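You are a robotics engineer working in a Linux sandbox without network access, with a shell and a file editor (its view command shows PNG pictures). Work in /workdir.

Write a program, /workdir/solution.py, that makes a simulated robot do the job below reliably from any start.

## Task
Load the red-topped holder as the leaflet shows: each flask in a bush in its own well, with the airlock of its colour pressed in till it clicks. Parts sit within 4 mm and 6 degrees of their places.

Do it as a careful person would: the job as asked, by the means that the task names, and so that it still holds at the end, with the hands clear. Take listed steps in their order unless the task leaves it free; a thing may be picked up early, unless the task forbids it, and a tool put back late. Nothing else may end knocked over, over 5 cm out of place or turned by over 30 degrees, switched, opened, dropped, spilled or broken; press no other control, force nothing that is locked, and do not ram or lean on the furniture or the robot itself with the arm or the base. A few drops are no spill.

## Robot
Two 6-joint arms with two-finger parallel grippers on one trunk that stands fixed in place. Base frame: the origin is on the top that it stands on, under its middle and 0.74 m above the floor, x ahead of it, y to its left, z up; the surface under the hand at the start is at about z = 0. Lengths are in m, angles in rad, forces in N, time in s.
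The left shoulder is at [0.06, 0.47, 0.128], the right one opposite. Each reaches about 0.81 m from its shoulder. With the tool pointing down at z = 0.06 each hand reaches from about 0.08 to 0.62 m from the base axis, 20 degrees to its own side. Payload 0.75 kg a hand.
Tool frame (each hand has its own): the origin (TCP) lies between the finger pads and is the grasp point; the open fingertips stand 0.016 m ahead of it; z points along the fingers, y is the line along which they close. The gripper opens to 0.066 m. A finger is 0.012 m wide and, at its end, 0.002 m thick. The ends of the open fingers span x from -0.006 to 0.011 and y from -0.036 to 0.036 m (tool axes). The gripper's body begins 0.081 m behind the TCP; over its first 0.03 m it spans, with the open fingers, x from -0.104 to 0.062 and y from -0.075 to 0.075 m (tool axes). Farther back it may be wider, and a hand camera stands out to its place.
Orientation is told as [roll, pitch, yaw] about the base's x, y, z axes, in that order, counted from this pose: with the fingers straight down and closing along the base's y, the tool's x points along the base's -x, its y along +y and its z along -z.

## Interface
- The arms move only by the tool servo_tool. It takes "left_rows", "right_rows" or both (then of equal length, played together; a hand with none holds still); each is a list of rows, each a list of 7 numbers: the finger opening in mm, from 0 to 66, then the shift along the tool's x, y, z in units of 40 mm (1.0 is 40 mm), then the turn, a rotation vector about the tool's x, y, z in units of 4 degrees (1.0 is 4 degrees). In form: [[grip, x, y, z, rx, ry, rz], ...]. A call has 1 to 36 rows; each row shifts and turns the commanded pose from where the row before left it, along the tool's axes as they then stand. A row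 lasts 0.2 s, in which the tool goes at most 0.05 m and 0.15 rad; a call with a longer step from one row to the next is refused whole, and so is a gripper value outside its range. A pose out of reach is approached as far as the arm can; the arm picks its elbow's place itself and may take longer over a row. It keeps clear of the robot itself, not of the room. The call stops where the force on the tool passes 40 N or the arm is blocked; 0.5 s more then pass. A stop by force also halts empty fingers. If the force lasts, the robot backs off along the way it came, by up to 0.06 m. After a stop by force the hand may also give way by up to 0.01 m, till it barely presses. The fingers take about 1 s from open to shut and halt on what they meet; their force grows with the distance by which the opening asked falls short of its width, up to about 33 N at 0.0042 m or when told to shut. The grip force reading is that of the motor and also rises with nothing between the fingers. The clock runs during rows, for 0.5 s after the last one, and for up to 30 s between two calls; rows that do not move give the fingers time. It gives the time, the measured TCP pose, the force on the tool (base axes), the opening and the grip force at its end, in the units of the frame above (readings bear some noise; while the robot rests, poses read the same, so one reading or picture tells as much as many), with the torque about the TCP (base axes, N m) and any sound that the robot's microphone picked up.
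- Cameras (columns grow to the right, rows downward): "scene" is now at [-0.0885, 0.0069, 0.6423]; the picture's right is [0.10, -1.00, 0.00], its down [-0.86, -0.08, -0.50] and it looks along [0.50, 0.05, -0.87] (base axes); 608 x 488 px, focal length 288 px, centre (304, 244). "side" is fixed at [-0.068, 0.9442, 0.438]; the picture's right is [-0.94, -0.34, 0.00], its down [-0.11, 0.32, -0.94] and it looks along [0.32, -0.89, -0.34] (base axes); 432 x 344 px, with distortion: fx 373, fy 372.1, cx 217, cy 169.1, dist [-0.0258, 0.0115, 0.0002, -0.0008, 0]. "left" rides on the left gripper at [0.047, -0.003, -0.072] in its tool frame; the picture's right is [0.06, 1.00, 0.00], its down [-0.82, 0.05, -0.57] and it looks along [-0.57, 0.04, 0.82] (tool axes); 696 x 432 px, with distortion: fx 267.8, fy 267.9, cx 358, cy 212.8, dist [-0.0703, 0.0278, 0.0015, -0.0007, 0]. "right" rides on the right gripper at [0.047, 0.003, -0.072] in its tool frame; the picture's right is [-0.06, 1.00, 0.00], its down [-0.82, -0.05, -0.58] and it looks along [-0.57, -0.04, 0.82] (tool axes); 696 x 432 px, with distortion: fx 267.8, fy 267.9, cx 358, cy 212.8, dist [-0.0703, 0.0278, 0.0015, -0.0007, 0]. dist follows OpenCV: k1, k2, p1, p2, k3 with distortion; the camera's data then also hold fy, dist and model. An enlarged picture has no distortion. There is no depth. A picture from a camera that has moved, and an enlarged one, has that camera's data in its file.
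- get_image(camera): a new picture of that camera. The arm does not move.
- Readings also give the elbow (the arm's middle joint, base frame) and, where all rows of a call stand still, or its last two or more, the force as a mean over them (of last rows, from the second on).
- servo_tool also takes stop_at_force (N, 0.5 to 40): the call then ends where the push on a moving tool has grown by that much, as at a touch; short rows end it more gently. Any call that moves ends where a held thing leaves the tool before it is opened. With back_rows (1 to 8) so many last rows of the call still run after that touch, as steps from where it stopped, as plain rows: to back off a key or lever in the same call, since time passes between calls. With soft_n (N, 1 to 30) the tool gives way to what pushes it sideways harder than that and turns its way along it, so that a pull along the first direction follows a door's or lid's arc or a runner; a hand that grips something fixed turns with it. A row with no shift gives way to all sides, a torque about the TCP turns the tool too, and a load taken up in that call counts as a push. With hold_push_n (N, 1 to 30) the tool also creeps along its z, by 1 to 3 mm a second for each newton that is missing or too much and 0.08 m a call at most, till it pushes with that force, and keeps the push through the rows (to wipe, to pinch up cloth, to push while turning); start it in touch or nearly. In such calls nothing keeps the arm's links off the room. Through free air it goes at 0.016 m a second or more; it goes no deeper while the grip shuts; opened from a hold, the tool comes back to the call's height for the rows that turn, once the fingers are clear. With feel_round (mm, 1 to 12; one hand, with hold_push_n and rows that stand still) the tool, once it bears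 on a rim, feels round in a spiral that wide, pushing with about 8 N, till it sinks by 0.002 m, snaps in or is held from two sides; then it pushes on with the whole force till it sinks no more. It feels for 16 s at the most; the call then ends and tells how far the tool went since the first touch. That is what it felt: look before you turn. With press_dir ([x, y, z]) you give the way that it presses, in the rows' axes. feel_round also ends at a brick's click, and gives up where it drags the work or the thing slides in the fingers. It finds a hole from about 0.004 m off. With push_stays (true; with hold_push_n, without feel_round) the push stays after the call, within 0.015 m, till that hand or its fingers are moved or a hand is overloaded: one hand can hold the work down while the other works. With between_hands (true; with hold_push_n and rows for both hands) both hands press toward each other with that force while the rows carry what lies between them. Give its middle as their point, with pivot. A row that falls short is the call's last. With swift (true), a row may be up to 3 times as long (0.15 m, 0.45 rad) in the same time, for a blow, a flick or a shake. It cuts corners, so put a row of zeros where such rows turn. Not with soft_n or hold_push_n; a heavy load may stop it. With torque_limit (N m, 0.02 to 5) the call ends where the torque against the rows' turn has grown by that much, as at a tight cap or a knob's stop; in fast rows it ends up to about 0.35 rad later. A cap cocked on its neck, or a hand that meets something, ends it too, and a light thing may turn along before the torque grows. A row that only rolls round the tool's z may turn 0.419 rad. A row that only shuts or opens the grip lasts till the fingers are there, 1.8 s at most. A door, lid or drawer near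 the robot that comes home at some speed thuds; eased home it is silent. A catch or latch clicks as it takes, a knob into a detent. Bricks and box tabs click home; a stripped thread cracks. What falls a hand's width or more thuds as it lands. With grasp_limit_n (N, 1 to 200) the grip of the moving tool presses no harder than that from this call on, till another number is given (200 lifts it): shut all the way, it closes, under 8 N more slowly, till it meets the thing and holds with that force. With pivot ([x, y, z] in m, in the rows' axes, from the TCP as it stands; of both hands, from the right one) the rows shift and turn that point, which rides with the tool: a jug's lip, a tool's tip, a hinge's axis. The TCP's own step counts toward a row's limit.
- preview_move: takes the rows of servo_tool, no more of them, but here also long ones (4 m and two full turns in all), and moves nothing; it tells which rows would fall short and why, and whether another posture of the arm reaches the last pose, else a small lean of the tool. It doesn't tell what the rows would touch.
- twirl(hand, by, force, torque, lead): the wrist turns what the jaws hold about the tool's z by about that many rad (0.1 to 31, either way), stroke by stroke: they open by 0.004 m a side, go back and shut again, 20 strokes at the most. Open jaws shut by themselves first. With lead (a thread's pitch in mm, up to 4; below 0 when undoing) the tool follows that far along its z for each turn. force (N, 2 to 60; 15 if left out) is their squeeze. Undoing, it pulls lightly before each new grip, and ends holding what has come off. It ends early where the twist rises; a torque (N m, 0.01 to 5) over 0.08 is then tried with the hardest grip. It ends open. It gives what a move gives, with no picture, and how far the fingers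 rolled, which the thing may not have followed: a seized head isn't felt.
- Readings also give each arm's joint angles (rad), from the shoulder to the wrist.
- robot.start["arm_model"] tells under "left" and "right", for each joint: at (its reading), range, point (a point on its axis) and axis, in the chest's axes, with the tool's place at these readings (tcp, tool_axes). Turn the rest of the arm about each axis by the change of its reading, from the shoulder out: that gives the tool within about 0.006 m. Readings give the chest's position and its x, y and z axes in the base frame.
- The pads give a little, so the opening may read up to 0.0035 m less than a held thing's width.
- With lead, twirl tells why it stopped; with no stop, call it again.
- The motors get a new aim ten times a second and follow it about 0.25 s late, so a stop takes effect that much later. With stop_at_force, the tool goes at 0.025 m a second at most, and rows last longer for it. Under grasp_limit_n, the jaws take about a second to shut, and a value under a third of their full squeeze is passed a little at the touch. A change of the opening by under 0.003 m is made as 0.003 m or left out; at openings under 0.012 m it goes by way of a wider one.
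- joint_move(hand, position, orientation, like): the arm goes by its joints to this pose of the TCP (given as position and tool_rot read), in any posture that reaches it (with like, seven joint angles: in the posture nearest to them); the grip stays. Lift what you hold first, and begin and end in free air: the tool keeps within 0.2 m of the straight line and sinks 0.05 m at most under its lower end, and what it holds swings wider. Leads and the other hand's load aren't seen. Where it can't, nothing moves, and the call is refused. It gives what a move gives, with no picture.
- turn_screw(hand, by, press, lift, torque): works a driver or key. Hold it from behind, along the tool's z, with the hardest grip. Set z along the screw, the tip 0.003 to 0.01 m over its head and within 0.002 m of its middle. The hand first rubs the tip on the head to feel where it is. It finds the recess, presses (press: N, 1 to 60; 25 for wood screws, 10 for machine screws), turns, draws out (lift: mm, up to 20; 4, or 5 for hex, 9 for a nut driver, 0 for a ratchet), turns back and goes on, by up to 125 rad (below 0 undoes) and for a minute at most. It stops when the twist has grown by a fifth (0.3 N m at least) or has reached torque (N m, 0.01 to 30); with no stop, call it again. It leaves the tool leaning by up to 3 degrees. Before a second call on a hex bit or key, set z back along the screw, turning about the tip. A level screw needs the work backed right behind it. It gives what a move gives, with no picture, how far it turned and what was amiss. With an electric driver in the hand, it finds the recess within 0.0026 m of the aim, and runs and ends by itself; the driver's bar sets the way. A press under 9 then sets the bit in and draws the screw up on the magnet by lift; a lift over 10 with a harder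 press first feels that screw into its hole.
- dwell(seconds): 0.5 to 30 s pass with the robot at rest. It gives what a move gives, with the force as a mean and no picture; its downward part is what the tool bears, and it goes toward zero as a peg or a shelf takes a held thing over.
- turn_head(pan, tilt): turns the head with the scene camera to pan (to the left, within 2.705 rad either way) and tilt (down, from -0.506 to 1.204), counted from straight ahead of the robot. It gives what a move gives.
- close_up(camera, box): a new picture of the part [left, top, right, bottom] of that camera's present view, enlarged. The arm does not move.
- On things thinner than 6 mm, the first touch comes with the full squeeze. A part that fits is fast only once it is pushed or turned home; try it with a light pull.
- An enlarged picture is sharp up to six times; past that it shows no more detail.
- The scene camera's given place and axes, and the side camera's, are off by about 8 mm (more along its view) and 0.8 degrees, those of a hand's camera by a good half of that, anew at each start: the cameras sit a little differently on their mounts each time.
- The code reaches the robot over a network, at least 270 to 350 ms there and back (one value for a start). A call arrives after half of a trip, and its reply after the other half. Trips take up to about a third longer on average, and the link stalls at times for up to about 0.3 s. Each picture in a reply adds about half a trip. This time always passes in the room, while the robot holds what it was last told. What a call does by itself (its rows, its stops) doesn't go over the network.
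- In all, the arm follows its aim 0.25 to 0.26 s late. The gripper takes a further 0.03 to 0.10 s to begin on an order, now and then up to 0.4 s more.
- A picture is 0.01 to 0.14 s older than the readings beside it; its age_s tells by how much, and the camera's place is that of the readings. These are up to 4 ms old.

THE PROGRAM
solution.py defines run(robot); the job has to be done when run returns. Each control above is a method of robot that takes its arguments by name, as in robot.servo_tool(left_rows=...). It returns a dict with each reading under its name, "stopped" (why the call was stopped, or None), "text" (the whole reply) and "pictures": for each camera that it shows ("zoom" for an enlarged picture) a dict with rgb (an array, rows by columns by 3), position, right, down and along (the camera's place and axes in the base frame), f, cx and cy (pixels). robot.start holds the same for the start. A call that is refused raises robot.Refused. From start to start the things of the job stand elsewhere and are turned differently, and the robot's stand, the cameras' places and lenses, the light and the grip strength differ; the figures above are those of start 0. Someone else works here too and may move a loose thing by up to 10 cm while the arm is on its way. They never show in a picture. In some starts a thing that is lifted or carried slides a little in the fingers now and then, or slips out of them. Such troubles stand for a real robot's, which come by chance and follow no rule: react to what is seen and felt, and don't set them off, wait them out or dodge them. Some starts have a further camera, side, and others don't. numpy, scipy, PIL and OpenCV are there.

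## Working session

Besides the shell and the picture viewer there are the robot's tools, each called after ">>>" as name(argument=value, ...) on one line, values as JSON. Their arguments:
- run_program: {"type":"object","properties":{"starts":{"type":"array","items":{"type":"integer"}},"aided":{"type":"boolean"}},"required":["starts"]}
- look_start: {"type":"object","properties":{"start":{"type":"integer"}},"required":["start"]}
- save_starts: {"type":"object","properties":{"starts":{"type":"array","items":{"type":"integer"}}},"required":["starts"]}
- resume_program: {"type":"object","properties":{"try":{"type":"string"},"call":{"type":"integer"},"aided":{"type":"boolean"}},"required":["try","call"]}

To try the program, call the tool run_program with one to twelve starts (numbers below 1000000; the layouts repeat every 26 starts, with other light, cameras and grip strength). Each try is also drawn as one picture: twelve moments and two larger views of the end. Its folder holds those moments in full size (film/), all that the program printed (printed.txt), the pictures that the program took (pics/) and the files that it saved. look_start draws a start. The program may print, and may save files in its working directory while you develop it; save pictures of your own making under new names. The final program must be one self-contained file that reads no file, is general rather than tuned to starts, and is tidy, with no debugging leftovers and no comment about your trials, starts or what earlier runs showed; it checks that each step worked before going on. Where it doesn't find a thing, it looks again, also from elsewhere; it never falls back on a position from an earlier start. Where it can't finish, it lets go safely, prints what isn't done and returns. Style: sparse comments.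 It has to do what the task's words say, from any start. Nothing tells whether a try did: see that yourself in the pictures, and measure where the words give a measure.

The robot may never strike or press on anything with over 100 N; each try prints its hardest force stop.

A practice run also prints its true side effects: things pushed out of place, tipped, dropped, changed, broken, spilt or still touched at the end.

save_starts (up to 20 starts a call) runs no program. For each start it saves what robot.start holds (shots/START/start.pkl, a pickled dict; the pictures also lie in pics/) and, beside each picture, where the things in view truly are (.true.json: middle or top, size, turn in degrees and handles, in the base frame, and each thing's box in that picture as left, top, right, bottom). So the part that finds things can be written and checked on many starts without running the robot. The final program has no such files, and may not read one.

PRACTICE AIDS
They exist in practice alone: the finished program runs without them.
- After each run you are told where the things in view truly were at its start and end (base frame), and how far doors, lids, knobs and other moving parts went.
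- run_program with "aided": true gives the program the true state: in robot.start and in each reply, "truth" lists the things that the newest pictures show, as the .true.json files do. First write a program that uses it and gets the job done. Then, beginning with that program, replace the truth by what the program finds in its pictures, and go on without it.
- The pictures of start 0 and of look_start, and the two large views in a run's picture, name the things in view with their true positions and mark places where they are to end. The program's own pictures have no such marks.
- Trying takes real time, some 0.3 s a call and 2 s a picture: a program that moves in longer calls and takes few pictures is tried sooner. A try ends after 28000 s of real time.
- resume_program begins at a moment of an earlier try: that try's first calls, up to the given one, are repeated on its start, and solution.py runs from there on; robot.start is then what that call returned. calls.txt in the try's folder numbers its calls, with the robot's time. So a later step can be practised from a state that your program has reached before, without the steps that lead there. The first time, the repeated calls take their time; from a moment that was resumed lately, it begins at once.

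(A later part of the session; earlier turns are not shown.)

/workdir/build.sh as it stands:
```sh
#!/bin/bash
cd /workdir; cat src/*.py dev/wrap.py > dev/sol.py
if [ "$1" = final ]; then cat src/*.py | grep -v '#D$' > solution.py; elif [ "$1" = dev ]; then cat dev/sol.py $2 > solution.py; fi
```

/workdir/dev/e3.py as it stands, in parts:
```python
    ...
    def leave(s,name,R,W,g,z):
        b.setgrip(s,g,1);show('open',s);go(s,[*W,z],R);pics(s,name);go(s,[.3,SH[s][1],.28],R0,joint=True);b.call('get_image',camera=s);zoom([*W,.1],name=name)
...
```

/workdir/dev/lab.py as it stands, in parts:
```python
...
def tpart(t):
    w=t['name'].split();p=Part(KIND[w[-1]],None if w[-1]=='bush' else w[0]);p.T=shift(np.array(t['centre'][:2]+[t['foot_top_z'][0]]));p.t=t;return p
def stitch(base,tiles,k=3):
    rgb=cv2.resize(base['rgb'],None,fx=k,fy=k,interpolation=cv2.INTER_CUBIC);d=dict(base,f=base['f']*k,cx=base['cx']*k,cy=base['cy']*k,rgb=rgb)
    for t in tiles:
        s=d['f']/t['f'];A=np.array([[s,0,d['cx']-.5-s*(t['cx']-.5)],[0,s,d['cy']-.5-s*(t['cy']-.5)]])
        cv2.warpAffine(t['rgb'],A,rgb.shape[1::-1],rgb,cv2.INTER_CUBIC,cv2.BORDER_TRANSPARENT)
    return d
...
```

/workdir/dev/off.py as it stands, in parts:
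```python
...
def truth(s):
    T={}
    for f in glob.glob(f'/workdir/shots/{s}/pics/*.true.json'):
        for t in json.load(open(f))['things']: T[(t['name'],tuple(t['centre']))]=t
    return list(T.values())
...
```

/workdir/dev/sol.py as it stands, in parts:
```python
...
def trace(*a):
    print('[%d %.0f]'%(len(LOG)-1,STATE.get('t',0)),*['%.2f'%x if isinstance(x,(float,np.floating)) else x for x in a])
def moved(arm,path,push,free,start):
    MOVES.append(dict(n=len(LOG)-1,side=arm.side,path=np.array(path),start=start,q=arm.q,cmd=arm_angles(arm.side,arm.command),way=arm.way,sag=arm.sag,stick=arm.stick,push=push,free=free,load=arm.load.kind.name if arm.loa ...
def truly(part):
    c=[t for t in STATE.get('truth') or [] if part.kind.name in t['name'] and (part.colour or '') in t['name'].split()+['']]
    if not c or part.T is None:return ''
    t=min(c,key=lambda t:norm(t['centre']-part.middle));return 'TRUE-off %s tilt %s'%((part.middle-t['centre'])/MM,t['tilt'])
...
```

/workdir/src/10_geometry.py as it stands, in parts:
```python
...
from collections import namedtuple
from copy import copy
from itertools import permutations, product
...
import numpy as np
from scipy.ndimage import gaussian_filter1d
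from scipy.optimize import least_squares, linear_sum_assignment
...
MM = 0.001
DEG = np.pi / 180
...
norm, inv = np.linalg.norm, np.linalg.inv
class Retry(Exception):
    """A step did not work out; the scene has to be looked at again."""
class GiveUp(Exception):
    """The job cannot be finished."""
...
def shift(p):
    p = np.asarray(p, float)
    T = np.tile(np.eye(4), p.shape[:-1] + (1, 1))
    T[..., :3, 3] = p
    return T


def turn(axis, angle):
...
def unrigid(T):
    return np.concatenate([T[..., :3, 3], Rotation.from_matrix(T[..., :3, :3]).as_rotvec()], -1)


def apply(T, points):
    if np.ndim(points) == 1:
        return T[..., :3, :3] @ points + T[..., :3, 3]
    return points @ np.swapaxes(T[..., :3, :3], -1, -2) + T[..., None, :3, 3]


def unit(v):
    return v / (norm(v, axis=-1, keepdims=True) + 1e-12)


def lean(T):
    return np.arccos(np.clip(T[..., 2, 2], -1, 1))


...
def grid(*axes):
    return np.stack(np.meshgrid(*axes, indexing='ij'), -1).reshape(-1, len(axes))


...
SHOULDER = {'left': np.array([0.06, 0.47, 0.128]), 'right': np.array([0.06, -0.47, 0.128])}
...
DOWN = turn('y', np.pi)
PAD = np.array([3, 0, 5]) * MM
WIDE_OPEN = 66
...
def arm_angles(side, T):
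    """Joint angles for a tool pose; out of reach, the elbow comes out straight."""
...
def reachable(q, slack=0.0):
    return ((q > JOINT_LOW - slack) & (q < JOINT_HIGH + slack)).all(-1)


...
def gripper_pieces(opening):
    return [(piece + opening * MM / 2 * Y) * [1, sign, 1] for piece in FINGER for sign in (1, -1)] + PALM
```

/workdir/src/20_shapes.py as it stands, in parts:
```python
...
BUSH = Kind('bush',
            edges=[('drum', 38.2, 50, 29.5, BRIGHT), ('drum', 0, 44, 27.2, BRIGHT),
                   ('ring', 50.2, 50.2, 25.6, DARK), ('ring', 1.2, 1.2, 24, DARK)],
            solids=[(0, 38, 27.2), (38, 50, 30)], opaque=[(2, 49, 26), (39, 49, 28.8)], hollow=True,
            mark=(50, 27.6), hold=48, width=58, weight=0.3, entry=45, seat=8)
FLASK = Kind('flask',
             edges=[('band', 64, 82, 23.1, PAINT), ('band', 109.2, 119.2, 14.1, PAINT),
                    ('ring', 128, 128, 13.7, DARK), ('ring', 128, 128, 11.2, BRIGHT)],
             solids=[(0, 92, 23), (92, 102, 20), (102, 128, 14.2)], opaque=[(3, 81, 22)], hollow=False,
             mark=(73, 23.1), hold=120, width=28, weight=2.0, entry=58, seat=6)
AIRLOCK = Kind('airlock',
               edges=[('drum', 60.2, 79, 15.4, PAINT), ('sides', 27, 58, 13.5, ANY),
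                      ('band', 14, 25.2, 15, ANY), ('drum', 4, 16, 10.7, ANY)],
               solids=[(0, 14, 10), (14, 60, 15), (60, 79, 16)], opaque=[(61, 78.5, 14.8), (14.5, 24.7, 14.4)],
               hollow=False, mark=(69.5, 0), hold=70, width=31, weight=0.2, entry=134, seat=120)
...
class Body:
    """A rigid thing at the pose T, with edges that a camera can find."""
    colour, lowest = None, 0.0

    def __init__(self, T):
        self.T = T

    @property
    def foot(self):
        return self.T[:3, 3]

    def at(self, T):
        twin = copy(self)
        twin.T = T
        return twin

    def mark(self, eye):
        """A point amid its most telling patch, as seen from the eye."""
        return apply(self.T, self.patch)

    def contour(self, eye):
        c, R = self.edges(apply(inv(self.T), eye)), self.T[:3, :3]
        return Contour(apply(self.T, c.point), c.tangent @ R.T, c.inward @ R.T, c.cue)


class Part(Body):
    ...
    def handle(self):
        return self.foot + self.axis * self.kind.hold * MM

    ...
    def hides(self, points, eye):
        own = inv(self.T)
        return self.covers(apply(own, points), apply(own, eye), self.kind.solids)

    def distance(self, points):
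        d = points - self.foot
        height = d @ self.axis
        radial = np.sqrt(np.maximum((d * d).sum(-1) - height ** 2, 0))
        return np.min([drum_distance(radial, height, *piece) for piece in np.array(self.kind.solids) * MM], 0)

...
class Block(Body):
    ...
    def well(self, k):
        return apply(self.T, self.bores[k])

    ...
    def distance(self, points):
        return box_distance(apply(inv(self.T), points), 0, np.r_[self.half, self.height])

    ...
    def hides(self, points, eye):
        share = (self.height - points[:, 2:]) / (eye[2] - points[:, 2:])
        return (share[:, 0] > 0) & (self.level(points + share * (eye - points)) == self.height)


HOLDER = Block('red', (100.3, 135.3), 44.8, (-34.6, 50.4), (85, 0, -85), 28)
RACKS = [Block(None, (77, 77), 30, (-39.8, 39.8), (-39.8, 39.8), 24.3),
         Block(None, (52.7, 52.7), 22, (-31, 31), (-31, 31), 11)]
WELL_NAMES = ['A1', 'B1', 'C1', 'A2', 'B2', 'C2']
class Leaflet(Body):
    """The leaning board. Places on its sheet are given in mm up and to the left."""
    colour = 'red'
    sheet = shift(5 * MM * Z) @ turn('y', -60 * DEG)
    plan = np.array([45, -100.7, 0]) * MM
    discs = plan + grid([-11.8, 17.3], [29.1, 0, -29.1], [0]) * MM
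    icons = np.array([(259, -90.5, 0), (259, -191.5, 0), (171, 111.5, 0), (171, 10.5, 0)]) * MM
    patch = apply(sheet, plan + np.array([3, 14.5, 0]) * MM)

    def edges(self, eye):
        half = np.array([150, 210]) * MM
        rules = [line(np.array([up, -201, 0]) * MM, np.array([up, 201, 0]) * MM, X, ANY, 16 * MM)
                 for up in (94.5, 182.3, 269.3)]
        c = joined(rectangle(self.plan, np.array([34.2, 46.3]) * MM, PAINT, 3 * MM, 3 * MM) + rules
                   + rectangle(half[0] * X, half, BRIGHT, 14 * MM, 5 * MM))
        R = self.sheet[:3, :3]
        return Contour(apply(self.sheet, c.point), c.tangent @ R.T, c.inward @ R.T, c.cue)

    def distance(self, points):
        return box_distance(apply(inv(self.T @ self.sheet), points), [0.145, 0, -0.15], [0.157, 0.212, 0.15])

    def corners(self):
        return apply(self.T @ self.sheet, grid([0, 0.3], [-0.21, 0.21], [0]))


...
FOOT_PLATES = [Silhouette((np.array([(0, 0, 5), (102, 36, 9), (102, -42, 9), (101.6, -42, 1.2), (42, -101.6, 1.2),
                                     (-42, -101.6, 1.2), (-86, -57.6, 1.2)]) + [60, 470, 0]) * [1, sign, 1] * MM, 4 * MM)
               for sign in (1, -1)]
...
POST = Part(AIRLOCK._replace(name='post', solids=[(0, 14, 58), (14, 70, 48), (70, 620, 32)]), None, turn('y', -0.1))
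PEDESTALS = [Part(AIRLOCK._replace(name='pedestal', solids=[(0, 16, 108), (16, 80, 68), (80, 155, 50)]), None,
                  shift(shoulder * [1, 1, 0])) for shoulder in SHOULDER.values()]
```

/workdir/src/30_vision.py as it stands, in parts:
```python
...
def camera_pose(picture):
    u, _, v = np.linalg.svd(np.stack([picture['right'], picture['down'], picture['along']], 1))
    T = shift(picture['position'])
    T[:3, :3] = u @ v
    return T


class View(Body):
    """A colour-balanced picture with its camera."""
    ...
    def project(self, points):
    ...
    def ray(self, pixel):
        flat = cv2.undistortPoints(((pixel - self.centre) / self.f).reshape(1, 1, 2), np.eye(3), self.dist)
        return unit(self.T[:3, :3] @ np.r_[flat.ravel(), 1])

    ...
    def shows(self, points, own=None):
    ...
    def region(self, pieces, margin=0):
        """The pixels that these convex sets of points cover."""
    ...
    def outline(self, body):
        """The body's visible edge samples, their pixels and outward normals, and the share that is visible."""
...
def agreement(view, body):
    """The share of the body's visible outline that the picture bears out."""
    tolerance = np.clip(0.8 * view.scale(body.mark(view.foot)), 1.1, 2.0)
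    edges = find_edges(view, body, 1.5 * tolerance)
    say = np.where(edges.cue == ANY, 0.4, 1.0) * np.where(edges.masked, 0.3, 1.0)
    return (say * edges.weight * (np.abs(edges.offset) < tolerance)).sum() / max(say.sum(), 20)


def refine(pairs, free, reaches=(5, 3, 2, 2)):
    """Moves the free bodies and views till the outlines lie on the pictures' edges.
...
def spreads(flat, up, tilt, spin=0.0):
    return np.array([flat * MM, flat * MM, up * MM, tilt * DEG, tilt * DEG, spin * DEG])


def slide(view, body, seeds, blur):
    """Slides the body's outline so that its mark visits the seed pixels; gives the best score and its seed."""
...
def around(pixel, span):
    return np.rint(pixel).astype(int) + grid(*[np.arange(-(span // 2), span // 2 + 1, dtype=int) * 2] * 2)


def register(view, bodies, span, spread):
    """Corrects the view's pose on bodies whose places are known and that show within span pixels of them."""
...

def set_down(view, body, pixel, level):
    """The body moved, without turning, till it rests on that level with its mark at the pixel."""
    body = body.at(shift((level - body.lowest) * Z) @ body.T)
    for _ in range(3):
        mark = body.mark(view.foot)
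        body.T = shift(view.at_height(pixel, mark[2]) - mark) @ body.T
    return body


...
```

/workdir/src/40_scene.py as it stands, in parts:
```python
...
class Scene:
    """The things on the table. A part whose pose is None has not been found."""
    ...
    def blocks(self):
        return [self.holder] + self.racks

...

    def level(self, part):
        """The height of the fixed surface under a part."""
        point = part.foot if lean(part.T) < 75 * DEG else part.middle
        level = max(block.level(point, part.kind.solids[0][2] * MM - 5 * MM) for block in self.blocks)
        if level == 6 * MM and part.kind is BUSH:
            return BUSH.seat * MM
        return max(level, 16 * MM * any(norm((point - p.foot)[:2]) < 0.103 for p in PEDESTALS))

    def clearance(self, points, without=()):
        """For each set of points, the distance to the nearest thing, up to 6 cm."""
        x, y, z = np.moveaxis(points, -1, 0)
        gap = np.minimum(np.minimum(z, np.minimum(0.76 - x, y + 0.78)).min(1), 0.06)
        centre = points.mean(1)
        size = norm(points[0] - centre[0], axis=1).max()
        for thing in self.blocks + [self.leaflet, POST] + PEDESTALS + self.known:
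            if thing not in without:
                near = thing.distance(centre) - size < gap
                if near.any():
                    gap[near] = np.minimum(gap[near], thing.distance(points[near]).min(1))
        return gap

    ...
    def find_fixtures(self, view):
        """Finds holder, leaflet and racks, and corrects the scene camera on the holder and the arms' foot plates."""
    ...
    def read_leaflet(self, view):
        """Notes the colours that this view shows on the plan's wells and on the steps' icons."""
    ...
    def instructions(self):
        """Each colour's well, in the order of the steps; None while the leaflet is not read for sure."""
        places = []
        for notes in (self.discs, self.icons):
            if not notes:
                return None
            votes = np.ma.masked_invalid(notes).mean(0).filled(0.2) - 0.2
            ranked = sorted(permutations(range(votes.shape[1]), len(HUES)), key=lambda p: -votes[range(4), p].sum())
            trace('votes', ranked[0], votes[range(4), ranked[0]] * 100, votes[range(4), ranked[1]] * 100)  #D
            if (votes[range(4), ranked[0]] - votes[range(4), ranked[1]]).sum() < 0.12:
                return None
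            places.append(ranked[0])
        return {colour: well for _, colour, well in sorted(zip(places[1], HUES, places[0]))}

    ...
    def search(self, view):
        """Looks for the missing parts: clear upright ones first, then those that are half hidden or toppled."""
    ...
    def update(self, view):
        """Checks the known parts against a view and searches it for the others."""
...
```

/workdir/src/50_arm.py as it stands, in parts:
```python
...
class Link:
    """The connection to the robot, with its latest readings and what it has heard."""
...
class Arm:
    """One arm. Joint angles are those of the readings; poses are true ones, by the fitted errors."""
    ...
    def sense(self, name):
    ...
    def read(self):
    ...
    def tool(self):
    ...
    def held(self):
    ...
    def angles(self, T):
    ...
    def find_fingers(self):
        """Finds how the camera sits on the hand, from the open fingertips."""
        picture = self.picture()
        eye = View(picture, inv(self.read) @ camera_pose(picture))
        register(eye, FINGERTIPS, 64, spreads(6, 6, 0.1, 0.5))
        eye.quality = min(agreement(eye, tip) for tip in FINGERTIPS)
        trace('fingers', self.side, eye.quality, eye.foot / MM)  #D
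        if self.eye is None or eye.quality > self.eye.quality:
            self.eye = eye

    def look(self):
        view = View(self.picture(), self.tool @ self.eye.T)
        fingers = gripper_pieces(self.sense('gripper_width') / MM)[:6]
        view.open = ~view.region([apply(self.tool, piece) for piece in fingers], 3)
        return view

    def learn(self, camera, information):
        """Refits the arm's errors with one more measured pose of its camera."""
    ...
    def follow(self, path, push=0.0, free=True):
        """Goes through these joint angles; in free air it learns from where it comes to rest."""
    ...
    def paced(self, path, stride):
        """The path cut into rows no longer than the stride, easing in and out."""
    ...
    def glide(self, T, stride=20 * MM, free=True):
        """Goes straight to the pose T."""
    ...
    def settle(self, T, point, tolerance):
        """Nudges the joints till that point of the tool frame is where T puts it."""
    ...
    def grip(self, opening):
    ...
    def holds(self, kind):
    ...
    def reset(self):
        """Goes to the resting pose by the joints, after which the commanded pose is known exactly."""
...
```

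```bash
cd /workdir && sed -i 's/(77, 77), 30,/(77, 77), 32,/; s/(52.7, 52.7), 22,/(52.7, 52.7), 18.5,/; s/-60 \* DEG)$/-59.4 * DEG)/' src/20_shapes.py && sed -i 's/filled(0.2) - 0.2/filled(0.15) - 0.15/; s/sum() < 0.12:/sum() < 0.1:/' src/40_scene.py && cat > src/60_plan.py <<'EOF'


# ---------------------------------------------------------------- planning

TILTS = np.array([-0.9, -0.7, -0.35, 0.0, 0.15, 0.3, 0.42, 0.52, 0.62, 0.75, 0.9])
HEADINGS = turn('z', np.arange(0, 360, 12) * DEG)
STANDOFF = 60 * MM
HOPELESS = 1000.0

Plan = namedtuple('Plan', 'cost pick_cost arm part grasp goal')


def grasps(kind):
    """Tool poses in a part's frame, by tilt and heading."""
    return HEADINGS @ shift(kind.hold * MM * Z) @ turn('y', -TILTS)[:, None] @ DOWN @ shift(-PAD)


def jaws(kind):
    return min(kind.width + 20, WIDE_OPEN)


def excess(value, limit, scale):
    return (np.maximum(value - limit, 0) / scale) ** 2


def room(scene, arm, poses, without=()):
    """The room round the arm and its load at each of these tool poses."""
    skins = arm.skin(poses, arm.opening or arm.sense('gripper_width') / MM)
    gaps = [scene.clearance(skin, without) - spare * MM for skin, spare in zip(skins, (0, 4, 10))]
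    if arm.load:
        gaps.append(scene.clearance(apply(poses @ arm.load.T, arm.load.skin()), without))
    return np.min(gaps, 0)


def lift_height(scene, part, T):
    """How far a part at the pose T has to rise to come clear of what is round its foot."""
    heights = np.arange(20, 85, 5) * MM
    low_things = [thing for thing in scene.blocks + scene.known
                  if thing is not part and thing.foot[2] + thing.height < 0.065]
    skin = apply(shift(np.outer(heights, Z)) @ T, part.skin())
    gap = np.min([thing.distance(skin).min(1) for thing in low_things], 0)
    return heights[np.argmax(np.minimum(gap, 12 * MM))]


def awkwardness(scene, arm, part, T, holds):
    """What it costs to take or leave the part at the pose T with each of these grasps, and the joint angles."""
    poses = (T @ holds).reshape(-1, 4, 4)
    stations = np.stack([poses, poses @ shift(-STANDOFF / 2 * Z), poses @ shift(-STANDOFF * Z),
                         shift(lift_height(scene, part, T) * Z) @ poses])
    q = arm.angles(stations)
    cost = (excess(-q[..., 2].min(0), -0.95, 0.3) + excess(q[..., 2].max(0), 2.6, 0.2)
            + (q[0, :, 3] / 0.7) ** 2 + (q[0, :, 5] / 1.8) ** 2)
    able = reachable(q).all(0)
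    cost[~able] = HOPELESS
    if able.any():
        stations[0] = shift((7 if part.kind is BUSH else 3) * MM * Z) @ poses
        skins = arm.skin(stations[:3, able].reshape(-1, 4, 4), jaws(part.kind))
        for skin, (least, ample) in zip(skins, np.array([(1, 13), (5, 25), (10, 40)]) * MM):
            gap = scene.clearance(skin, [part]).reshape(3, -1).min(0)
            cost[able] += excess(-gap, -ample, (ample - least) / 3) + HOPELESS * (gap < least)
    return cost.reshape(holds.shape[:-2]), q[0].reshape(holds.shape[:-2] + (6,))


class Planner:
    """Chooses arms, grasps and stopovers for the scene as it now stands."""

    def __init__(self, scene, arms):
        self.scene, self.arms, self.tables = scene, arms, {}

    def table(self, arm, part, T):
        key = arm, part, T.tobytes()
        if key not in self.tables:
            self.tables[key] = awkwardness(self.scene, arm, part, T, grasps(part.kind))
        return self.tables[key]

    def direct(self, part, source, goal):
        """The best way for one arm to carry the part from the source to the goal."""
        tilting = ((TILTS - 0.25) / 0.4) ** 2
        if goal[2, 3] > MM:
            tilting += HOPELESS * ((TILTS < 0) | (TILTS > 0.7)) + excess(TILTS, 0.35, 0.15)
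        plans = []
        for arm in self.arms:
            (take, q0), (leave, q1) = self.table(arm, part, source), self.table(arm, part, goal)
            twist = 0.15 * ((q0[:, :, None, 3:] - q1[:, None, :, 3:]) ** 2).sum(-1)
            cost = tilting[:, None, None] + take[:, :, None] + leave[:, None] + twist
            best = np.unravel_index(cost.argmin(), cost.shape)[:2]
            plans.append(Plan(cost.min(), take[best], arm, part, grasps(part.kind)[best], goal))
        return min(plans, key=lambda plan: plan.cost)

    def free_spots(self, part, eye):
        """Roomy places on the table that the scene camera can see, spread over both arms' reach."""
        spots = grid(np.arange(0.1, 0.5, 0.02), np.arange(-0.5, 0.51, 0.02), [0])
        gap = np.full(len(spots), 0.1)
        for thing in self.scene.obstacles:
            if thing is not part:
                gap = np.minimum(gap, thing.distance(spots + 15 * MM * Z))
                if thing in self.scene.known:
                    gap[thing.hides(spots + 20 * MM * Z, eye) | thing.hides(spots + 60 * MM * Z, eye)] = 0
        chosen_spots = []
        for k in np.argsort(0.15 * np.abs(spots[:, 1]) + 0.1 * np.abs(spots[:, 0] - 0.2) - gap):
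            if gap[k] > 45 * MM and all(norm(spots[k] - other) > 0.09 for other in chosen_spots):
                chosen_spots.append(spots[k])
        return [shift(spot) for spot in chosen_spots[:14]]

    def stopover(self, part, goals, eye):
        """The best way to a free spot from which the part can go on to one of the goals."""
        plans = [Plan(2 * HOPELESS, HOPELESS, None, part, None, None)]
        for spot in self.free_spots(part, eye):
            first = self.direct(part, part.T, spot)
            onward = min((self.direct(part, spot, goal).cost for goal in goals), default=0)
            plans.append(first._replace(cost=first.cost + onward + norm(spot[:3, 3] - part.foot) + 4))
        return min(plans, key=lambda plan: plan.cost)


def route(scene, arm, goal, margin=0.0):
    """Joint angles from here to the goal pose, raised and drawn in where things are in the way, with the room left."""
    start, end = arm.q, arm.angles(goal)
    if not reachable(end, 0.07):
        raise Retry(f'the {arm.side} arm does not reach that far')
    spine = arm.pose(np.linspace(start, end, int(np.max(np.abs(end - start) * [26, 22, 16, 8, 10, 6])) + 2))
    inward = unit((arm.shoulder - spine[:, :3, 3]) * [1, 1, 0])
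    nodes = grid(np.arange(len(spine)), np.arange(12), np.arange(-3, 8))
    poses = shift(20 * MM * (nodes[:, 1:2] * Z + nodes[:, 2:] * inward[nodes[:, 0]])) @ spine[nodes[:, 0]]
    q = arm.angles(poses)
    usable = reachable(q) | ~nodes[:, 1:].any(1)
    nodes, poses, q = nodes[usable], poses[usable], q[usable]
    gap = room(scene, arm, poses, margin)
    first, last = np.flatnonzero(~nodes[:, 1:].any(1))[[0, -1]]
    toll = 1 + excess(-gap, -30 * MM, 7 * MM) + excess(-gap, -8 * MM, 0.5 * MM)
    a, b = cKDTree(nodes).query_pairs(1.8, output_type='ndarray').T
    lengths = norm(nodes[a] - nodes[b], axis=1) * (toll[a] + toll[b])
    _, toward = dijkstra(csr_matrix((lengths, (a, b)), (len(nodes),) * 2), False, last, True)
    chain = [first]
    while chain[-1] != last:
        chain.append(toward[chain[-1]])
    trace('route', len(chain), nodes[chain, 1:].max(0), np.array([gap[first], gap[chain].min(), gap[last]]) / MM) if gap[chain].min() < 8 * MM else 0  #D
    if gap[chain].min() < min(2 * MM, gap[first] - 2 * MM, gap[last] - 2 * MM):
        raise Retry(f'there is no free way for the {arm.side} arm')
    fine = np.repeat(chain[:1] + chain + chain[-1:], 6)
    return (gaussian_filter1d(q[fine], 3.5, axis=0, mode='nearest', truncate=3),
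            minimum_filter1d(gap[fine], 19, mode='nearest'))
EOF
cat > src/70_job.py <<'EOF'


# ---------------------------------------------------------------- the job

class Job:
    def __init__(self, robot):
        self.link, self.scene = Link(robot), Scene()
        self.arms = [Arm(self.link, side) for side in SHOULDER]
        self.wells, self.clicked = None, set()
        self.head_error, self.eye = np.eye(4), None

    # Getting about

    def travel(self, arm, goal):
        path, gap = route(self.scene, arm, goal, 30 * MM * (len(arm.sightings) < 2))
        fastest = 28 if arm.load and arm.load.kind is FLASK else 42
        arm.follow(arm.paced(path, np.clip(8 * MM + 0.9 * gap, 10 * MM, fastest * MM)))

    def park(self, arm):
        for _ in range(3):
            if norm(arm.read[:3, 3] - arm.rest[:3, 3]) < 0.06:
                break
            with suppress(Retry):
                self.travel(arm, arm.pose(arm_angles(arm.side, arm.rest)))
                break
            with suppress(Retry):
                arm.glide(arm.tool @ shift(-40 * MM * Z), free=False)
        if arm.command is not arm.rest:
            arm.reset()

    # Looking

    def overview(self, pan=0.0):
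        view = self.link.overview(pan)
        view.T = view.T @ self.head_error
        view.things = self.scene.known
        refine([(view, body) for body in FOOT_PLATES + [self.scene.holder]],
               {view: (view.T, spreads(2, 2, 0.3, 0.3))}, (9, 5, 3, 2))
        return view

    def first_look(self):
        for pan in (0.0, 0.3, -0.3, 0.6, -0.6):
            view = self.link.overview(pan)
            told = view.T
            if self.scene.find_fixtures(view):
                self.head_error, self.eye = inv(told) @ view.T, view.foot
                self.scene.update(view)
                self.scene.read_leaflet(view)
                return
        raise GiveUp('the holder or its leaflet is not in sight')

    def look_around(self, satisfied):
        """Looks from elsewhere, with the head and then with the hands, till nothing more is wanted."""
        def study(view):
            self.scene.search(view)
            self.scene.read_leaflet(view)

        for pan in (0.45, -0.45):
            if not satisfied():
                study(self.overview(pan))
        for arm in self.arms:
            inward = -np.sign(arm.shoulder[1])
            for swing, reach in ((-0.35, 0.25), (0.35, 0.22), (1.1, 0.22), (1.25, 0.4), (0.8, 0.42), (0.2, 0.42)):
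                if satisfied():
                    break
                with suppress(Retry):
                    self.travel(arm, shift(arm.shoulder * [1, 1, 0]) @ turn('z', inward * swing)
                                @ shift([reach, 0, 0.27]) @ turn('y', 0.15) @ DOWN)
                    view = arm.look()
                    refine([(view, body) for body in self.scene.blocks + self.scene.known + [self.scene.leaflet]],
                           {view: (view.T, spreads(3, 3, 0.3, 0.3))}, (8, 5, 3, 2))
                    study(view)
            self.park(arm)

    def calibrate(self, arm):
        """Fits the arm's errors to what its camera shows of the holder from widely different postures."""
        scene, holder = self.scene, self.scene.holder
        arm.find_fingers()
        bearing = np.arctan2(*(holder.foot - arm.shoulder)[1::-1])
        swing, reach, height, heading, tilt = grid(np.linspace(-0.6, 0.6, 5), np.linspace(0.22, 0.62, 6), [0.2, 0.24, 0.29],
                                                   np.linspace(-1.2, 1.2, 5), [0, 0.25, 0.5]).T
        poses = (shift(arm.shoulder * [1, 1, 0]) @ turn('z', bearing + swing) @ shift(np.c_[reach, 0 * reach, height])
                 @ turn('z', heading) @ turn('y', -tilt) @ DOWN)
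        rim = holder.contour(self.eye).point[::5]
        share = arm.eye.shows(apply(inv(poses), rim).reshape(-1, 3)).reshape(len(poses), -1).mean(1)
        share *= reachable(arm.angles(poses), -0.15) * (room(scene, arm, poses, 30 * MM) > 20 * MM)
        poses = poses[share > 0.6 * share.max()]
        postures = arm.angles(poses) * [2, 1.5, 1, 1, 1, 0.6]
        novelty = np.full(len(poses), np.inf)
        k = np.argmax(share[share > 0.6 * share.max()] + 5 * poses[:, 2, 3] - 0.1 * np.abs(postures[:, 5]))
        for _ in range(12):
            with suppress(Retry):
                self.travel(arm, poses[k])
                if arm.eye.quality < 0.7 and not arm.sightings:
                    arm.find_fingers()
                self.sight_holder(arm)
            if len(arm.sightings) == 6:
                break
            novelty = np.minimum(novelty, norm(postures - postures[k], axis=1))
            k = novelty.argmax()
        trace('errors', arm.error / MM)  #D
        self.park(arm)
        if len(arm.sightings) < 3:
            raise GiveUp(f'the {arm.side} hand cannot make out the holder')

    def sight_holder(self, arm):
        view, holder = arm.look(), self.scene.holder
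        view.things = self.scene.known
        told, trials = view.T, []
        for roll in (0, -4, 4, -8, 8) if len(arm.sightings) < 2 else (0,):
            view.T = told @ turn('z', roll * DEG)
            register(view, [holder], 40 if arm.sightings else 76, spreads(12, 12, 3, 2))
            trials.append((agreement(view, holder), view.T))
        quality, view.T = max(trials, key=lambda trial: trial[0])
        if quality > 0.6:
            information = refine([(view, block) for block in self.scene.blocks[:1]], {view: (view.T, spreads(20, 20, 5, 5))})
            arm.learn(view.T, information)
        trace('sight', quality, unrigid(inv(told) @ view.T) / MM, 'left', unrigid(inv(arm.tool @ arm.eye.T) @ view.T) / MM)  #D

    def spot(self, arm, part):
        """The part as the hand's camera sees it from close by."""
        view = arm.look()
        view.things = [thing for thing in self.scene.blocks + self.scene.known if thing is not part]
        sight, trials = unit(part.middle - view.foot), []
        for depth in (0, -8 * MM, 8 * MM):
            found = part.at(shift(depth * sight) @ part.T)
            nudge(view, found, 26)
            tilt = 5 if lean(part.T) > 10 * DEG else 1.5
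            refine([(view, found)], {found: (shift(found.handle), spreads(8, 5, tilt, tilt))}, (7, 5, 3, 2, 2))
            trials.append((agreement(view, found), found))
        quality, found = max(trials, key=lambda trial: trial[0])
        trace('spot', part, quality, (found.handle - part.handle) / MM, lean(found.T) / DEG, truly(found))  #D
        if quality < 0.45 or norm(found.handle - part.handle) > 18 * MM:
            part.T = None
            self.scene.search(view)
            raise Retry(f'the {part} is not where it was seen')
        return found

    def check_load(self, arm, view):
        """Measures how the part sits between the fingers."""
        if not arm.holds(arm.load.kind):
            raise Retry(f'the {arm.load} has left the fingers')
        view.things, pads, best = [], arm.tool @ shift(PAD), (0, None)
        for swing in (0, -5, 5, -12, 12, -22, 22, -35, 35, -50, 50):
            if best[0] > 0.6 and abs(swing) > 5:
                break
            found = arm.load.at(pads @ turn('y', swing * DEG) @ inv(pads) @ arm.held.T)
            nudge(view, found, 30)
            refine([(view, found)], {found: (pads, np.array([6 * MM, 2 * MM, 6 * MM, DEG, 6 * DEG, DEG]))}, (9, 6, 4, 3, 2))
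            best = max(best, (agreement(view, found) - 0.003 * abs(swing), found), key=lambda trial: trial[0])
        quality, found = best
        if found: trace('load', found, quality, unrigid(inv(pads) @ found.T @ inv(arm.held.T) @ pads) / MM, truly(found))  #D
        if quality > 0.35:
            arm.load = found.at(inv(arm.tool) @ found.T)

    def aim(self, arm, goal, target, drift):
        """Where the goal lies for this arm, by its camera: gives the shift from the goal as the scene has it."""
        view, holder = arm.look(), self.scene.holder
        self.check_load(arm, view)
        told, view.T = view.T, shift(-drift) @ view.T
        view.things = self.scene.known + [holder, arm.load.at(shift(-drift) @ arm.held.T)]
        near = [part for part in self.scene.known if norm((part.foot - goal[:3, 3])[:2]) < 0.13]
        anchor = next((body for body in (target, holder) if len(view.outline(body)[1]) > 45), None)
        if anchor is None:
            return drift
        doubt = spreads(4, 4, 0.15, 0.15)
        register(view, [anchor], 24, doubt)
        refine([(view, body) for body in [holder] + near], {view: (view.T, doubt)}, (4, 3, 2))
        if target is not holder and target.kind is FLASK:
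            refine([(view, target)], {view: (shift(view.foot), spreads(1, 0.2, 0))}, (3, 2))
        measured = apply(told @ inv(view.T), goal[:3, 3]) - goal[:3, 3]
        trace('aim', anchor is holder, agreement(view, anchor), agreement(view, holder), view.outline(target)[3], measured / MM)  #D
        return measured if agreement(view, anchor) > 0.45 and norm(measured) < 15 * MM else drift

    def vantage(self, arm, hover, target):
        """A pose at or near the hovering one from which the hand's camera sees the target past its load."""
        back = unit(np.cross(hover[:3, 1], -Z))
        offsets = grid([0, 25, 50, 80], [0, -35, 35], [0, 25]) * MM @ np.array([back, np.cross(Z, back), Z])
        poses = shift(offsets) @ hover
        usable = reachable(arm.angles(poses)) & (room(self.scene, arm, poses) > 12 * MM)
        view = copy(arm.eye)
        view.open = ~view.region(gripper_pieces(arm.load.kind.width)[:6], 3)
        merit = np.full(len(poses), -np.inf)
        for k in np.flatnonzero(usable | ~offsets.any(1)):
            view.T, view.things = poses[k] @ arm.eye.T, self.scene.known + [arm.load.at(poses[k] @ arm.load.T)]
            merit[k] = min(len(view.outline(target)[1]), 100) - 0.4 * norm(offsets[k]) / MM
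        trace('vantage', offsets[merit.argmax()] / MM, merit.max(), merit[0])  #D
        return poses[merit.argmax()]

    # Handling

    def pick(self, arm, part, grasp):
        arm.opening = jaws(part.kind)
        self.travel(arm, part.T @ grasp @ shift(-STANDOFF * Z))
        found = self.spot(arm, part)
        pose = found.T @ grasp
        arm.glide(pose @ shift(-28 * MM * Z))
        arm.settle(pose @ shift(-28 * MM * Z), PAD, 1.2 * MM)
        arm.glide(pose, 12 * MM, free=False)
        trace('at grasp', (arm.tool - pose)[:3, 3] / MM, arm.sense('ft_force'))  #D
        if norm((arm.tool - pose)[:3, 3]) > 7 * MM:
            raise Retry(f'the fingers did not get round the {part}')
        arm.settle(pose, PAD, 1.5 * MM)
        before = arm.tool
        arm.grip(0)
        trace('gripped', arm.sense('gripper_width') / MM)  #D
        if not arm.holds(part.kind):
            raise Retry(f'the fingers missed the {part}')
        seat = inv(before) @ found.T
        arm.load = part.at(shift(-apply(inv(before), found.handle)[1] * Y) @ seat)
        height = max(lift_height(self.scene, part, part.T), (part.kind.hold + 15) * MM - part.handle[2])
        part.T = None
        arm.glide(shift(height * Z) @ arm.tool, 14 * MM)
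        self.check_load(arm, arm.look())

    def facing(self, arm, part, goal):
        """The cost of leaving the held part at the goal, and the goal turned the best way for that."""
        cost, q = awkwardness(self.scene, arm, part, goal, HEADINGS @ inv(arm.load.T))
        cost += 0.15 * ((q - arm.q)[:, 3:] ** 2).sum(1)
        return cost.min(), goal @ HEADINGS[cost.argmin()]

    def release(self, arm):
        arm.grip(jaws(arm.load.kind) if arm.load else max(arm.opening, 50))
        arm.load = None
        arm.glide(arm.tool @ shift(-45 * MM * Z), 16 * MM, free=False)

    def put_down(self, arm, part, spot):
        goal = self.facing(arm, part, spot)[1]
        self.travel(arm, shift(25 * MM * Z) @ goal @ inv(arm.load.T))
        self.check_load(arm, arm.look())
        for height in (6, 0, -3, -6, -9):
            arm.glide(shift(height * MM * Z) @ goal @ inv(arm.load.T), 8 * MM, free=height > 0)
            trace('down', height, arm.held.foot / MM, arm.sense('ft_force'))  #D
            if height <= 0 and arm.held.foot[2] > (height + 2.5) * MM:
                break
        arm.follow([arm.q], free=False)
        part.T = shift(arm.held.foot * [1, 1, 0])
        self.release(arm)

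    def insert(self, arm, part, goal):
        kind, holder = part.kind, self.scene.holder
        target = self.find(FLASK, part.colour) if kind is AIRLOCK else holder
        cost, goal = self.facing(arm, part, goal)
        if cost >= HOPELESS:
            raise Retry(f'the {part} cannot go in as it is held')
        depth, drift = kind.entry - kind.seat, np.zeros(3)

        def over(height):
            return shift(drift + height * MM * Z) @ goal @ inv(arm.load.T)

        def offset():
            return (arm.held.foot - goal[:3, 3] - drift) / MM

        lookout = self.vantage(arm, over(depth + 16), target)
        self.travel(arm, lookout)
        mouth = shift(depth * MM * Z) @ goal
        if norm((lookout - over(depth + 16))[:3, 3]) > MM:
            drift = self.aim(arm, mouth, target, drift)
            self.travel(arm, over(depth + 16))
            self.check_load(arm, arm.look())
        else:
            drift = self.aim(arm, mouth, target, drift)
        for attempt, miss in enumerate(np.array([0 * X, 0 * X, X, -X, Y, -Y, 2 * X, -2 * X]) * 2 * MM):
            aside = shift(unit(np.cross(arm.tool[:3, 1], Z)) * miss[0] + arm.tool[:3, 1] * miss[1])
            arm.glide(aside @ over(depth + 5), 8 * MM, free=not attempt)
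            if attempt:
                self.check_load(arm, arm.look())
            arm.settle(aside @ over(depth + 5), arm.load.foot, 0.7 * MM)
            trace('over', offset(), arm.sense('ft_force'))  #D
            arm.glide(aside @ over(depth - 8), 5 * MM, free=False)
            trace('in', offset(), arm.sense('ft_force'))  #D
            if offset()[2] < depth - 4:
                break
        else:
            raise Retry(f'the {part} does not go in')
        if kind is AIRLOCK:
            self.press(arm, part, offset)
        else:
            arm.glide(aside @ over(4 if kind is BUSH else -1), 12 * MM, free=False)
            trace('home', offset(), arm.sense('ft_force'))  #D
            if offset()[2] > 14:
                raise Retry(f'the {part} sticks halfway')
        arm.way = np.zeros(6)
        arm.follow([arm.q], free=False)
        part.T = shift(goal[:3, 3])
        self.release(arm)

    def press(self, arm, part, offset):
        self.link.sounds = ''
        for push in (8, 15, 20, 24, 28, 32):
            sunk = shift(-np.clip(offset()[2], 0, 3) * MM * Z) @ arm.tool
            arm.follow([arm.angles(sunk)], push, free=False)
            trace('press', push, offset(), lean(arm.held.T) / DEG, arm.sense('ft_force'))  #D
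            if any(sound in self.link.sounds for sound in ('snap', 'click')):
                self.clicked.add(part)
                return
            if arm.sense('ft_force')[2] > 32:
                break
        print(f'The {part} has not clicked yet.')

    def recover(self, arm, part):
        """After a mishap: sets down what the hand still holds, and frees the hand."""
        for _ in range(3):
            if not (arm.load and arm.holds(arm.load.kind)):
                break
            with suppress(Retry):
                arm.glide(shift(lift_height(self.scene, part, arm.held.T) * Z) @ arm.tool, 10 * MM, free=False)
            with suppress(Retry):
                self.check_load(arm, arm.look())
                spots = Planner(self.scene, self.arms).free_spots(part, self.eye)
                if spots:
                    self.put_down(arm, part, min(spots, key=lambda spot: self.facing(arm, part, spot)[0]))
                    return
        with suppress(Retry):
            self.release(arm)

    # Deciding

    def find(self, kind, colour):
        return next(part for part in self.scene.parts if part.kind is kind and part.colour == colour)

    def goal(self, kind, colour):
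        if kind is AIRLOCK and self.seated(FLASK, colour):
            return shift(self.find(FLASK, colour).top * [1, 1, 0] + kind.seat * MM * Z)
        return shift(self.scene.holder.well(self.wells[colour]) + kind.seat * MM * Z)

    def seated(self, kind, colour):
        """The part that sits as it should in that colour's well, if there is one."""
        return next((part for part in self.scene.known if part.kind is kind and part.colour in (colour, None)
                     and norm(part.foot - self.goal(kind, colour)[:3, 3]) < 5 * MM and lean(part.T) < 6 * DEG
                     and (kind is not AIRLOCK or part in self.clicked)), None)

    def undone(self):
        return [(kind, colour) for kind in (BUSH, FLASK, AIRLOCK) for colour in self.wells if not self.seated(kind, colour)]

    def loose(self):
        done = [self.seated(kind, colour) for kind in (BUSH, FLASK, AIRLOCK) for colour in self.wells]
        return [part for part in self.scene.known if part not in done]

    def next_move(self):
        """The next carry: a part to its place, to a stopover, or out of the way."""
        planner, loose = Planner(self.scene, self.arms), self.loose()

        def aside(parts):
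            plans = (planner.stopover(part, [], self.eye) for part in parts)
            return next((plan for plan in plans if plan.cost < HOPELESS), None)

        kind = self.undone()[0][0]
        colours = [colour for other, colour in self.undone() if other is kind][:1 if kind is FLASK else None]
        goals = [self.goal(kind, colour) for colour in colours]
        spaces = np.vstack([apply(goal, Part(kind, None).skin()) for goal in goals])
        parts = [part for part in loose if part.kind is kind and part.colour in (None, *colours)]
        urgent = aside(part for part in loose if self.scene.level(part) == 16 * MM
                       or part not in parts and part.distance(spaces * 1.0).min() < 14 * MM and self.scene.level(part) > 0)
        if urgent or not parts:
            return urgent
        plans = [[planner.direct(part, part.T, goal) if part.colour in (None, colour) else None
                  for colour, goal in zip(colours, goals)] for part in parts]
        pairs = linear_sum_assignment([[min(plan.cost, 20) if plan else HOPELESS for plan in row] for row in plans])
        ranked = sorted((plans[i][j] for i, j in zip(*pairs)),
                        key=lambda plan: (max(plan.pick_cost, 5), -norm(plan.goal[:3, 3] - plan.arm.shoulder)))
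        for plan in ranked:
            if plan.cost > 7:
                plan = min(plan, planner.stopover(plan.part, [plan.goal], self.eye), key=lambda option: option.cost)
            if plan.cost < HOPELESS:
                return plan
        crowded = np.array([point for plan in ranked for point in (plan.part.handle, plan.goal[:3, 3])])
        return aside(sorted((part for part in loose if part not in parts and part.distance(crowded).min() < 0.1),
                            key=lambda part: part.distance(crowded).min()))

    def carry(self, plan):
        arm, part = plan.arm, plan.part
        trace('=== carry', part, arm.side, part.foot / MM, '->', plan.goal[:3, 3] / MM, 'cost', plan.cost, plan.pick_cost, 'tilt', np.arctan2(-plan.grasp[2, 0], -plan.grasp[2, 2]), arm.angles(part.T @ plan.grasp) / DEG)  #D
        try:
            self.pick(arm, part, plan.grasp)
            (self.insert if plan.goal[2, 3] > MM else self.put_down)(arm, part, plan.goal)
        except Retry as mishap:
            print(f'Trying again: {mishap}.')
            self.recover(arm, part)
        self.park(arm)

    def work(self):
        scene = self.scene
        for arm in self.arms:
            arm.reset()
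        self.first_look()
        for arm in self.arms:
            self.calibrate(arm)
        self.look_around(lambda: scene.instructions() and not scene.missing)
        self.wells = scene.instructions()
        if not self.wells:
            raise GiveUp('the leaflet cannot be read')
        print('The leaflet says: ' + ', '.join(f'{colour} in {WELL_NAMES[k]}' for colour, k in self.wells.items()) + '.')
        for _ in range(45):
            unseen = len(scene.missing)
            scene.update(self.overview())
            self.look_around(lambda: len(scene.missing) <= unseen)
            if not self.undone():
                return
            plan = self.next_move()
            if plan is None and scene.missing:
                self.look_around(lambda: not scene.missing)
                plan = self.undone() and self.next_move()
            if not plan:
                raise GiveUp('the next part is not in sight or cannot be reached')
            self.carry(plan)
        raise GiveUp('too many tries have failed')


def run(robot):
    job = Job(robot)
    try:
        job.work()
        print('The holder is loaded.')
    except (GiveUp, Retry) as reason:
        for arm in job.arms if job.scene.leaflet else ():
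            with suppress(Retry):
                job.park(arm)
        left = [f'{kind.name} for {colour}' for kind, colour in job.undone()] if job.wells else ['everything']
        print(f'Stopped, as {reason}. Not done: {", ".join(left)}.')
EOF
python3 - <<'EOF'
def sub(f,*pairs):
    s=open('/workdir/src/'+f).read()
    for a,b in pairs:
        assert a in s,a
        s=s.replace(a,b)
    open('/workdir/src/'+f,'w').write(s)
sub('10_geometry.py',("from copy import copy","from contextlib import suppress\nfrom copy import copy"),("import gaussian_filter1d","import gaussian_filter1d, minimum_filter1d"))
sub('40_scene.py',("up to 6 cm","up to 8 cm"),(".min(1), 0.06)",".min(1), 0.08)"),("self.blocks + [self.leaflet, POST] + PEDESTALS + self.known:","self.obstacles:"),('''    def level(self, part):''','''    @property
    def obstacles(self):
        return self.blocks + [self.leaflet, POST] + PEDESTALS + self.known

    def level(self, part):'''))
sub('60_plan.py',("def room(scene, arm, poses, without=()):","def room(scene, arm, poses, margin=0.0):"),("scene.clearance(skin, without) - spare","scene.clearance(skin) - spare"),("arm.load.skin()), without))\n    return np.min(gaps, 0)","arm.load.skin())))\n    return np.min(gaps, 0) - margin"))
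sub('50_arm.py',("        trace('fingers'","        eye.open = ~eye.region(gripper_pieces(WIDE_OPEN)[:6], 3)\n        trace('fingers'"))
sub('30_vision.py',('''def set_down(''','''def nudge(view, body, span):
    """Moves the body across the line of sight, by up to span pixels, to where its outline fits best."""
    mark = body.mark(view.foot)
    pixel = slide(view, body, around(view.project(mark), span), 3.0)[1]
    body.T = shift(view.foot + view.ray(pixel) * norm(mark - view.foot) - mark) @ body.T


def set_down('''))
open('/workdir/dev/ed.py','w').write('''import glob
def sub(f,*pairs):
    f=glob.glob('/workdir/src/%s*'%f)[0];s=open(f).read()
    for a,b in pairs:
        assert a in s,a
        s=s.replace(a,b)
    open(f,'w').write(s)
''')
EOF
./build.sh; cat > dev/b7.py <<'EOF'
from lab import *
# planner dry run on true layouts
import os
def scene_for(s):
    f=f'/workdir/tmp/fix{s}.pkl'
    if not os.path.exists(f):
        d=stitch(pickle.load(open(f'/workdir/shots/{s}/start.pkl','rb'))['pictures']['scene'],[]);v=View(d,camera_pose(d));S=Scene();S.find_fixtures(v)
        pickle.dump((S.holder and S.holder.T,S.leaflet and S.leaflet.T),open(f,'wb'))
    H,L=pickle.load(open(f,'rb'))
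    if H is None or L is None:return
    S=Scene();S.holder=HOLDER.at(H);S.leaflet=Leaflet(L);S.racks=[RACKS[0].at(H@shift([.002,.2875,0])),RACKS[1].at(H@shift([.017,-.411,0]))]
    S.parts=[tpart(t) for t in truth(s) if t['name']!='leaflet']
    for p in S.parts:
        if p.t['tilt']>20:p.T=shift(p.t['centre'])@turn('z',1.4)@turn('y',p.t['tilt']*DEG)@shift(-p.height/2*Z)
    return S
sol.trace=lambda *a:0
for s in map(int,sys.argv[1:]):
    S=scene_for(s)
    if S is None:print(s,'no fixtures');continue
    class R:start=pickle.load(open(f'/workdir/shots/{s}/start.pkl','rb'))
    J=Job(R);J.scene=S;J.wells={'red':3,'yellow':1,'blue':4,'green':2};J.eye=np.array([-.08,0,.65]);o=[];t0=time.time()
    while J.undone() and len(o)<26:
        p=J.next_move()
        if not p:o.append('STUCK');break
        o.append('%s%s%s:%s%.0f/%.0f'%((p.part.colour or '')[:1],p.part.kind.name[0].upper(),'' if p.goal[2,3] else '*',p.arm.side[0],np.arctan2(-p.grasp[2,0],-p.grasp[2,2])*100,p.cost));p.part.T=p.goal
        if p.goal[2,3]:J.clicked.add(p.part)
    print(s,len(S.parts),(S.holder.foot[:2]*1e3).round(),' '.join(o),'%.0fs'%(time.time()-t0),flush=True)
EOF
export OMP_NUM_THREADS=1; (python3 dev/b7.py $(seq 0 12) > tmp/o1 2>&1 & python3 dev/b7.py $(seq 13 25) > tmp/o2 2>&1; wait); cat tmp/o1 tmp/o2
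```

```text
0 12 [301.  50.] B:r30/3 B:r15/3 B:r0/3 B:l15/3 rF:l30/0 yF:l30/0 bF:l15/0 gF:l30/0 yA:r30/0 bA:l42/1 gA:r30/0 rA*:r30/4 rA:l30/0 8s
1 12 [251.  -0.] B:r30/3 B:r0/3 B:r0/3 B:r0/3 rF:l30/0 yF:l30/0 bF:l30/0 gF:l30/0 rA:r42/2 bA:r30/0 yA:r30/0 gA*:r90/16 gA:l42/0 9s
2 12 [301.  50.] B:r30/3 B:r15/3 B:r0/3 B:l0/3 rF:l30/0 yF:l30/0 bF:l30/0 gF:r30/0 bA:r42/1 yA:r30/0 gA:r15/0 rA*:r30/4 rA:l30/0 9s
3 12 [251.  50.] B:r15/3 B:r15/3 B:r0/3 B:l0/3 rF:l30/0 yF:l15/0 bF:l30/0 gF:l30/0 rA*:r0/5 bA:r42/0 yA:r30/0 gA:r0/1 rA:l15/0 9s
4 12 [300. 250.] rA*:l30/4 B:l0/3 B:l15/3 B:l0/3 B:l30/3 rF:l30/0 yF:l30/0 bF:l30/0 gF:l15/0 gA:l15/0 rA:l30/0 yA:l42/1 bA*:r30/4 bA:l30/0 8s
5 12 [301.   0.] B:r15/3 B:r0/3 B:l0/3 B:r0/3 rF:l30/0 yF:l30/0 bF:l30/0 gF:l42/0 rA:r52/3 bA:r30/0 yA:r30/0 gA:r30/0 8s
6 12 [251.   0.] B:r30/3 B:r0/3 B:r0/3 B:r0/3 rF:l30/0 yF:l30/0 bF:l15/0 gF:l30/0 rA:r42/2 bA:r30/0 yA:r30/0 gA:r15/0 6s
7 12 [300. 250.] B:r52/6 B:l0/3 B:l0/3 B:l0/2 rF:l30/0 yF:l30/0 bF:l30/0 gF:l30/0 gA:l30/0 bA:l42/1 rA:l30/0 yA*:r30/4 yA:l30/0 8s
8 12 [300. 250.] B:l0/3 B:l15/3 B:l30/3 B:l0/2 rF:l30/0 yF:l30/0 bF:l30/0 gF:l30/0 gA:l30/0 bA*:r30/4 bA:l30/0 rA*:r42/5 rA:l30/0 yA*:r15/4 yA:l30/0 10s
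9 12 [301.  50.] B:r30/3 B:r15/3 B:r0/3 B:l0/3 rF:l30/0 yF:l30/0 bF:l30/0 gF:l30/0 bA:r42/1 yA:r30/0 gA:r30/0 rA*:r30/4 rA:l30/0 8s
10 12 [301. 250.] B:l0/2 B:l0/3 B:l15/3 B:l52/5 rF:l30/0 yF:l30/0 bF:l30/0 gF:l30/0 bA:l30/0 yA:l30/0 gA*:r30/4 gA:l30/0 rA*:r30/4 rA:l30/0 8s
11 12 [301.  50.] B:r30/3 B:r15/3 B:r0/3 B:l0/2 rF:l30/0 yF:l30/0 bF:l30/0 gF:l30/0 bA:r42/1 yA:r30/0 gA:r30/0 rA*:r30/4 rA:l30/0 7s
12 12 [301. -50.] rA*:r-35/6 B:r30/3 B:r0/3 B:r0/3 B:r0/2 rF:l30/0 yF:l30/0 bF:l42/1 gF:l52/3 rA:r42/2 bA:r15/1 yA:r30/0 gA:r15/0 7s
13 12 [301.  -0.] B:r42/4 B:r15/3 B:r0/3 B:r0/2 rF:l30/0 yF:l30/0 bF:l30/0 gF:l42/0 rA:r52/3 bA:r30/0 yA:r30/0 gA:r30/0 6s
14 12 [301.   0.] B:r42/4 B:r15/3 B:r0/3 B:r0/2 rF:l30/0 yF:l30/0 bF:l30/0 gF:l42/0 rA:r52/4 yA:r30/0 gA:r30/0 bA*:r90/12 bA:l30/0 7s
15 12 [301.  50.] B:r30/3 B:r15/3 B:r0/3 B:l30/3 rF:l30/0 yF:l30/0 bF:l30/0 gF:r30/0 bA:r42/2 yA:r30/0 gA:r30/0 rA*:r30/4 rA:l30/0 8s
16 no fixtures
17 12 [301. -50.] B:r30/3 B:r0/2 B:r0/3 B:r0/2 rF:l30/0 yF:l30/0 bF:l42/1 gF:l52/3 rA:r42/1 bA:r30/0 yA:r30/0 gA:r30/0 6s
18 12 [300.  50.] B:r30/3 B:r15/3 B:r0/3 B:l30/3 rF:l30/0 yF:l30/0 bF:l30/0 gF:l30/0 bA:r42/1 yA:r30/0 gA:r15/0 rA*:r30/5 rA:l30/0 8s
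19 12 [301. 150.] B:r15/3 B:l30/3 B:l0/3 B:l0/3 rF:l30/0 yF:l30/0 bF:l30/0 gF:l30/0 yA:r62/5 gA:l15/0 bA:l42/1 rA*:r15/4 rA:l30/0 8s
20 12 [300.   0.] B:r42/4 B:r15/3 B:r0/3 B:r0/3 rF:l30/0 yF:l30/0 bF:l30/0 gF:r30/0 rA:r52/4 bA:r30/1 yA:r30/0 gA*:r90/13 gA:l42/1 8s
21 12 [301. -50.] B:l0/3 B:r0/3 B:r0/3 B:r0/3 rF:l30/0 yF:l30/0 bF:l42/1 gF:l52/3 rA:r42/1 bA:r30/0 yA:r30/0 gA*:r90/14 gA:r30/0 7s
22 12 [301. 150.] rF*:l30/4 B*:r30/7 B:r52/5 B:r15/3 B:l0/3 B:l0/3 rF:l30/0 yF:l30/0 bF:l30/1 gF:l30/0 gA:r42/0 bA:l30/0 rA:l30/0 yA*:r15/4 yA:l30/0 13s
23 12 [301. 150.] B:r15/3 B:l42/4 B:l42/4 B:l0/2 rF:l30/0 yF:l30/0 bF:l30/0 gF:l30/0 yA*:r30/5 gA:l15/0 bA:l30/0 yA:l30/0 rA:l62/6 9s
24 12 [301.  50.] B:r15/3 B:l30/3 B:r0/3 B:l0/2 rF:l30/0 yF:l30/0 bF:l30/0 gF:l30/0 bA:r42/1 yA:r30/3 gA:r30/0 rA*:r15/5 rA:l30/0 7s
25 12 [301.  50.] B:r30/3 B:r15/3 B:r0/3 B:l0/2 rF:l30/0 yF:l30/0 bF:l30/0 gF:l30/0 bA:r42/1 yA:r30/2 gA:l30/0 rA*:r15/4 rA:l30/0 8s
```

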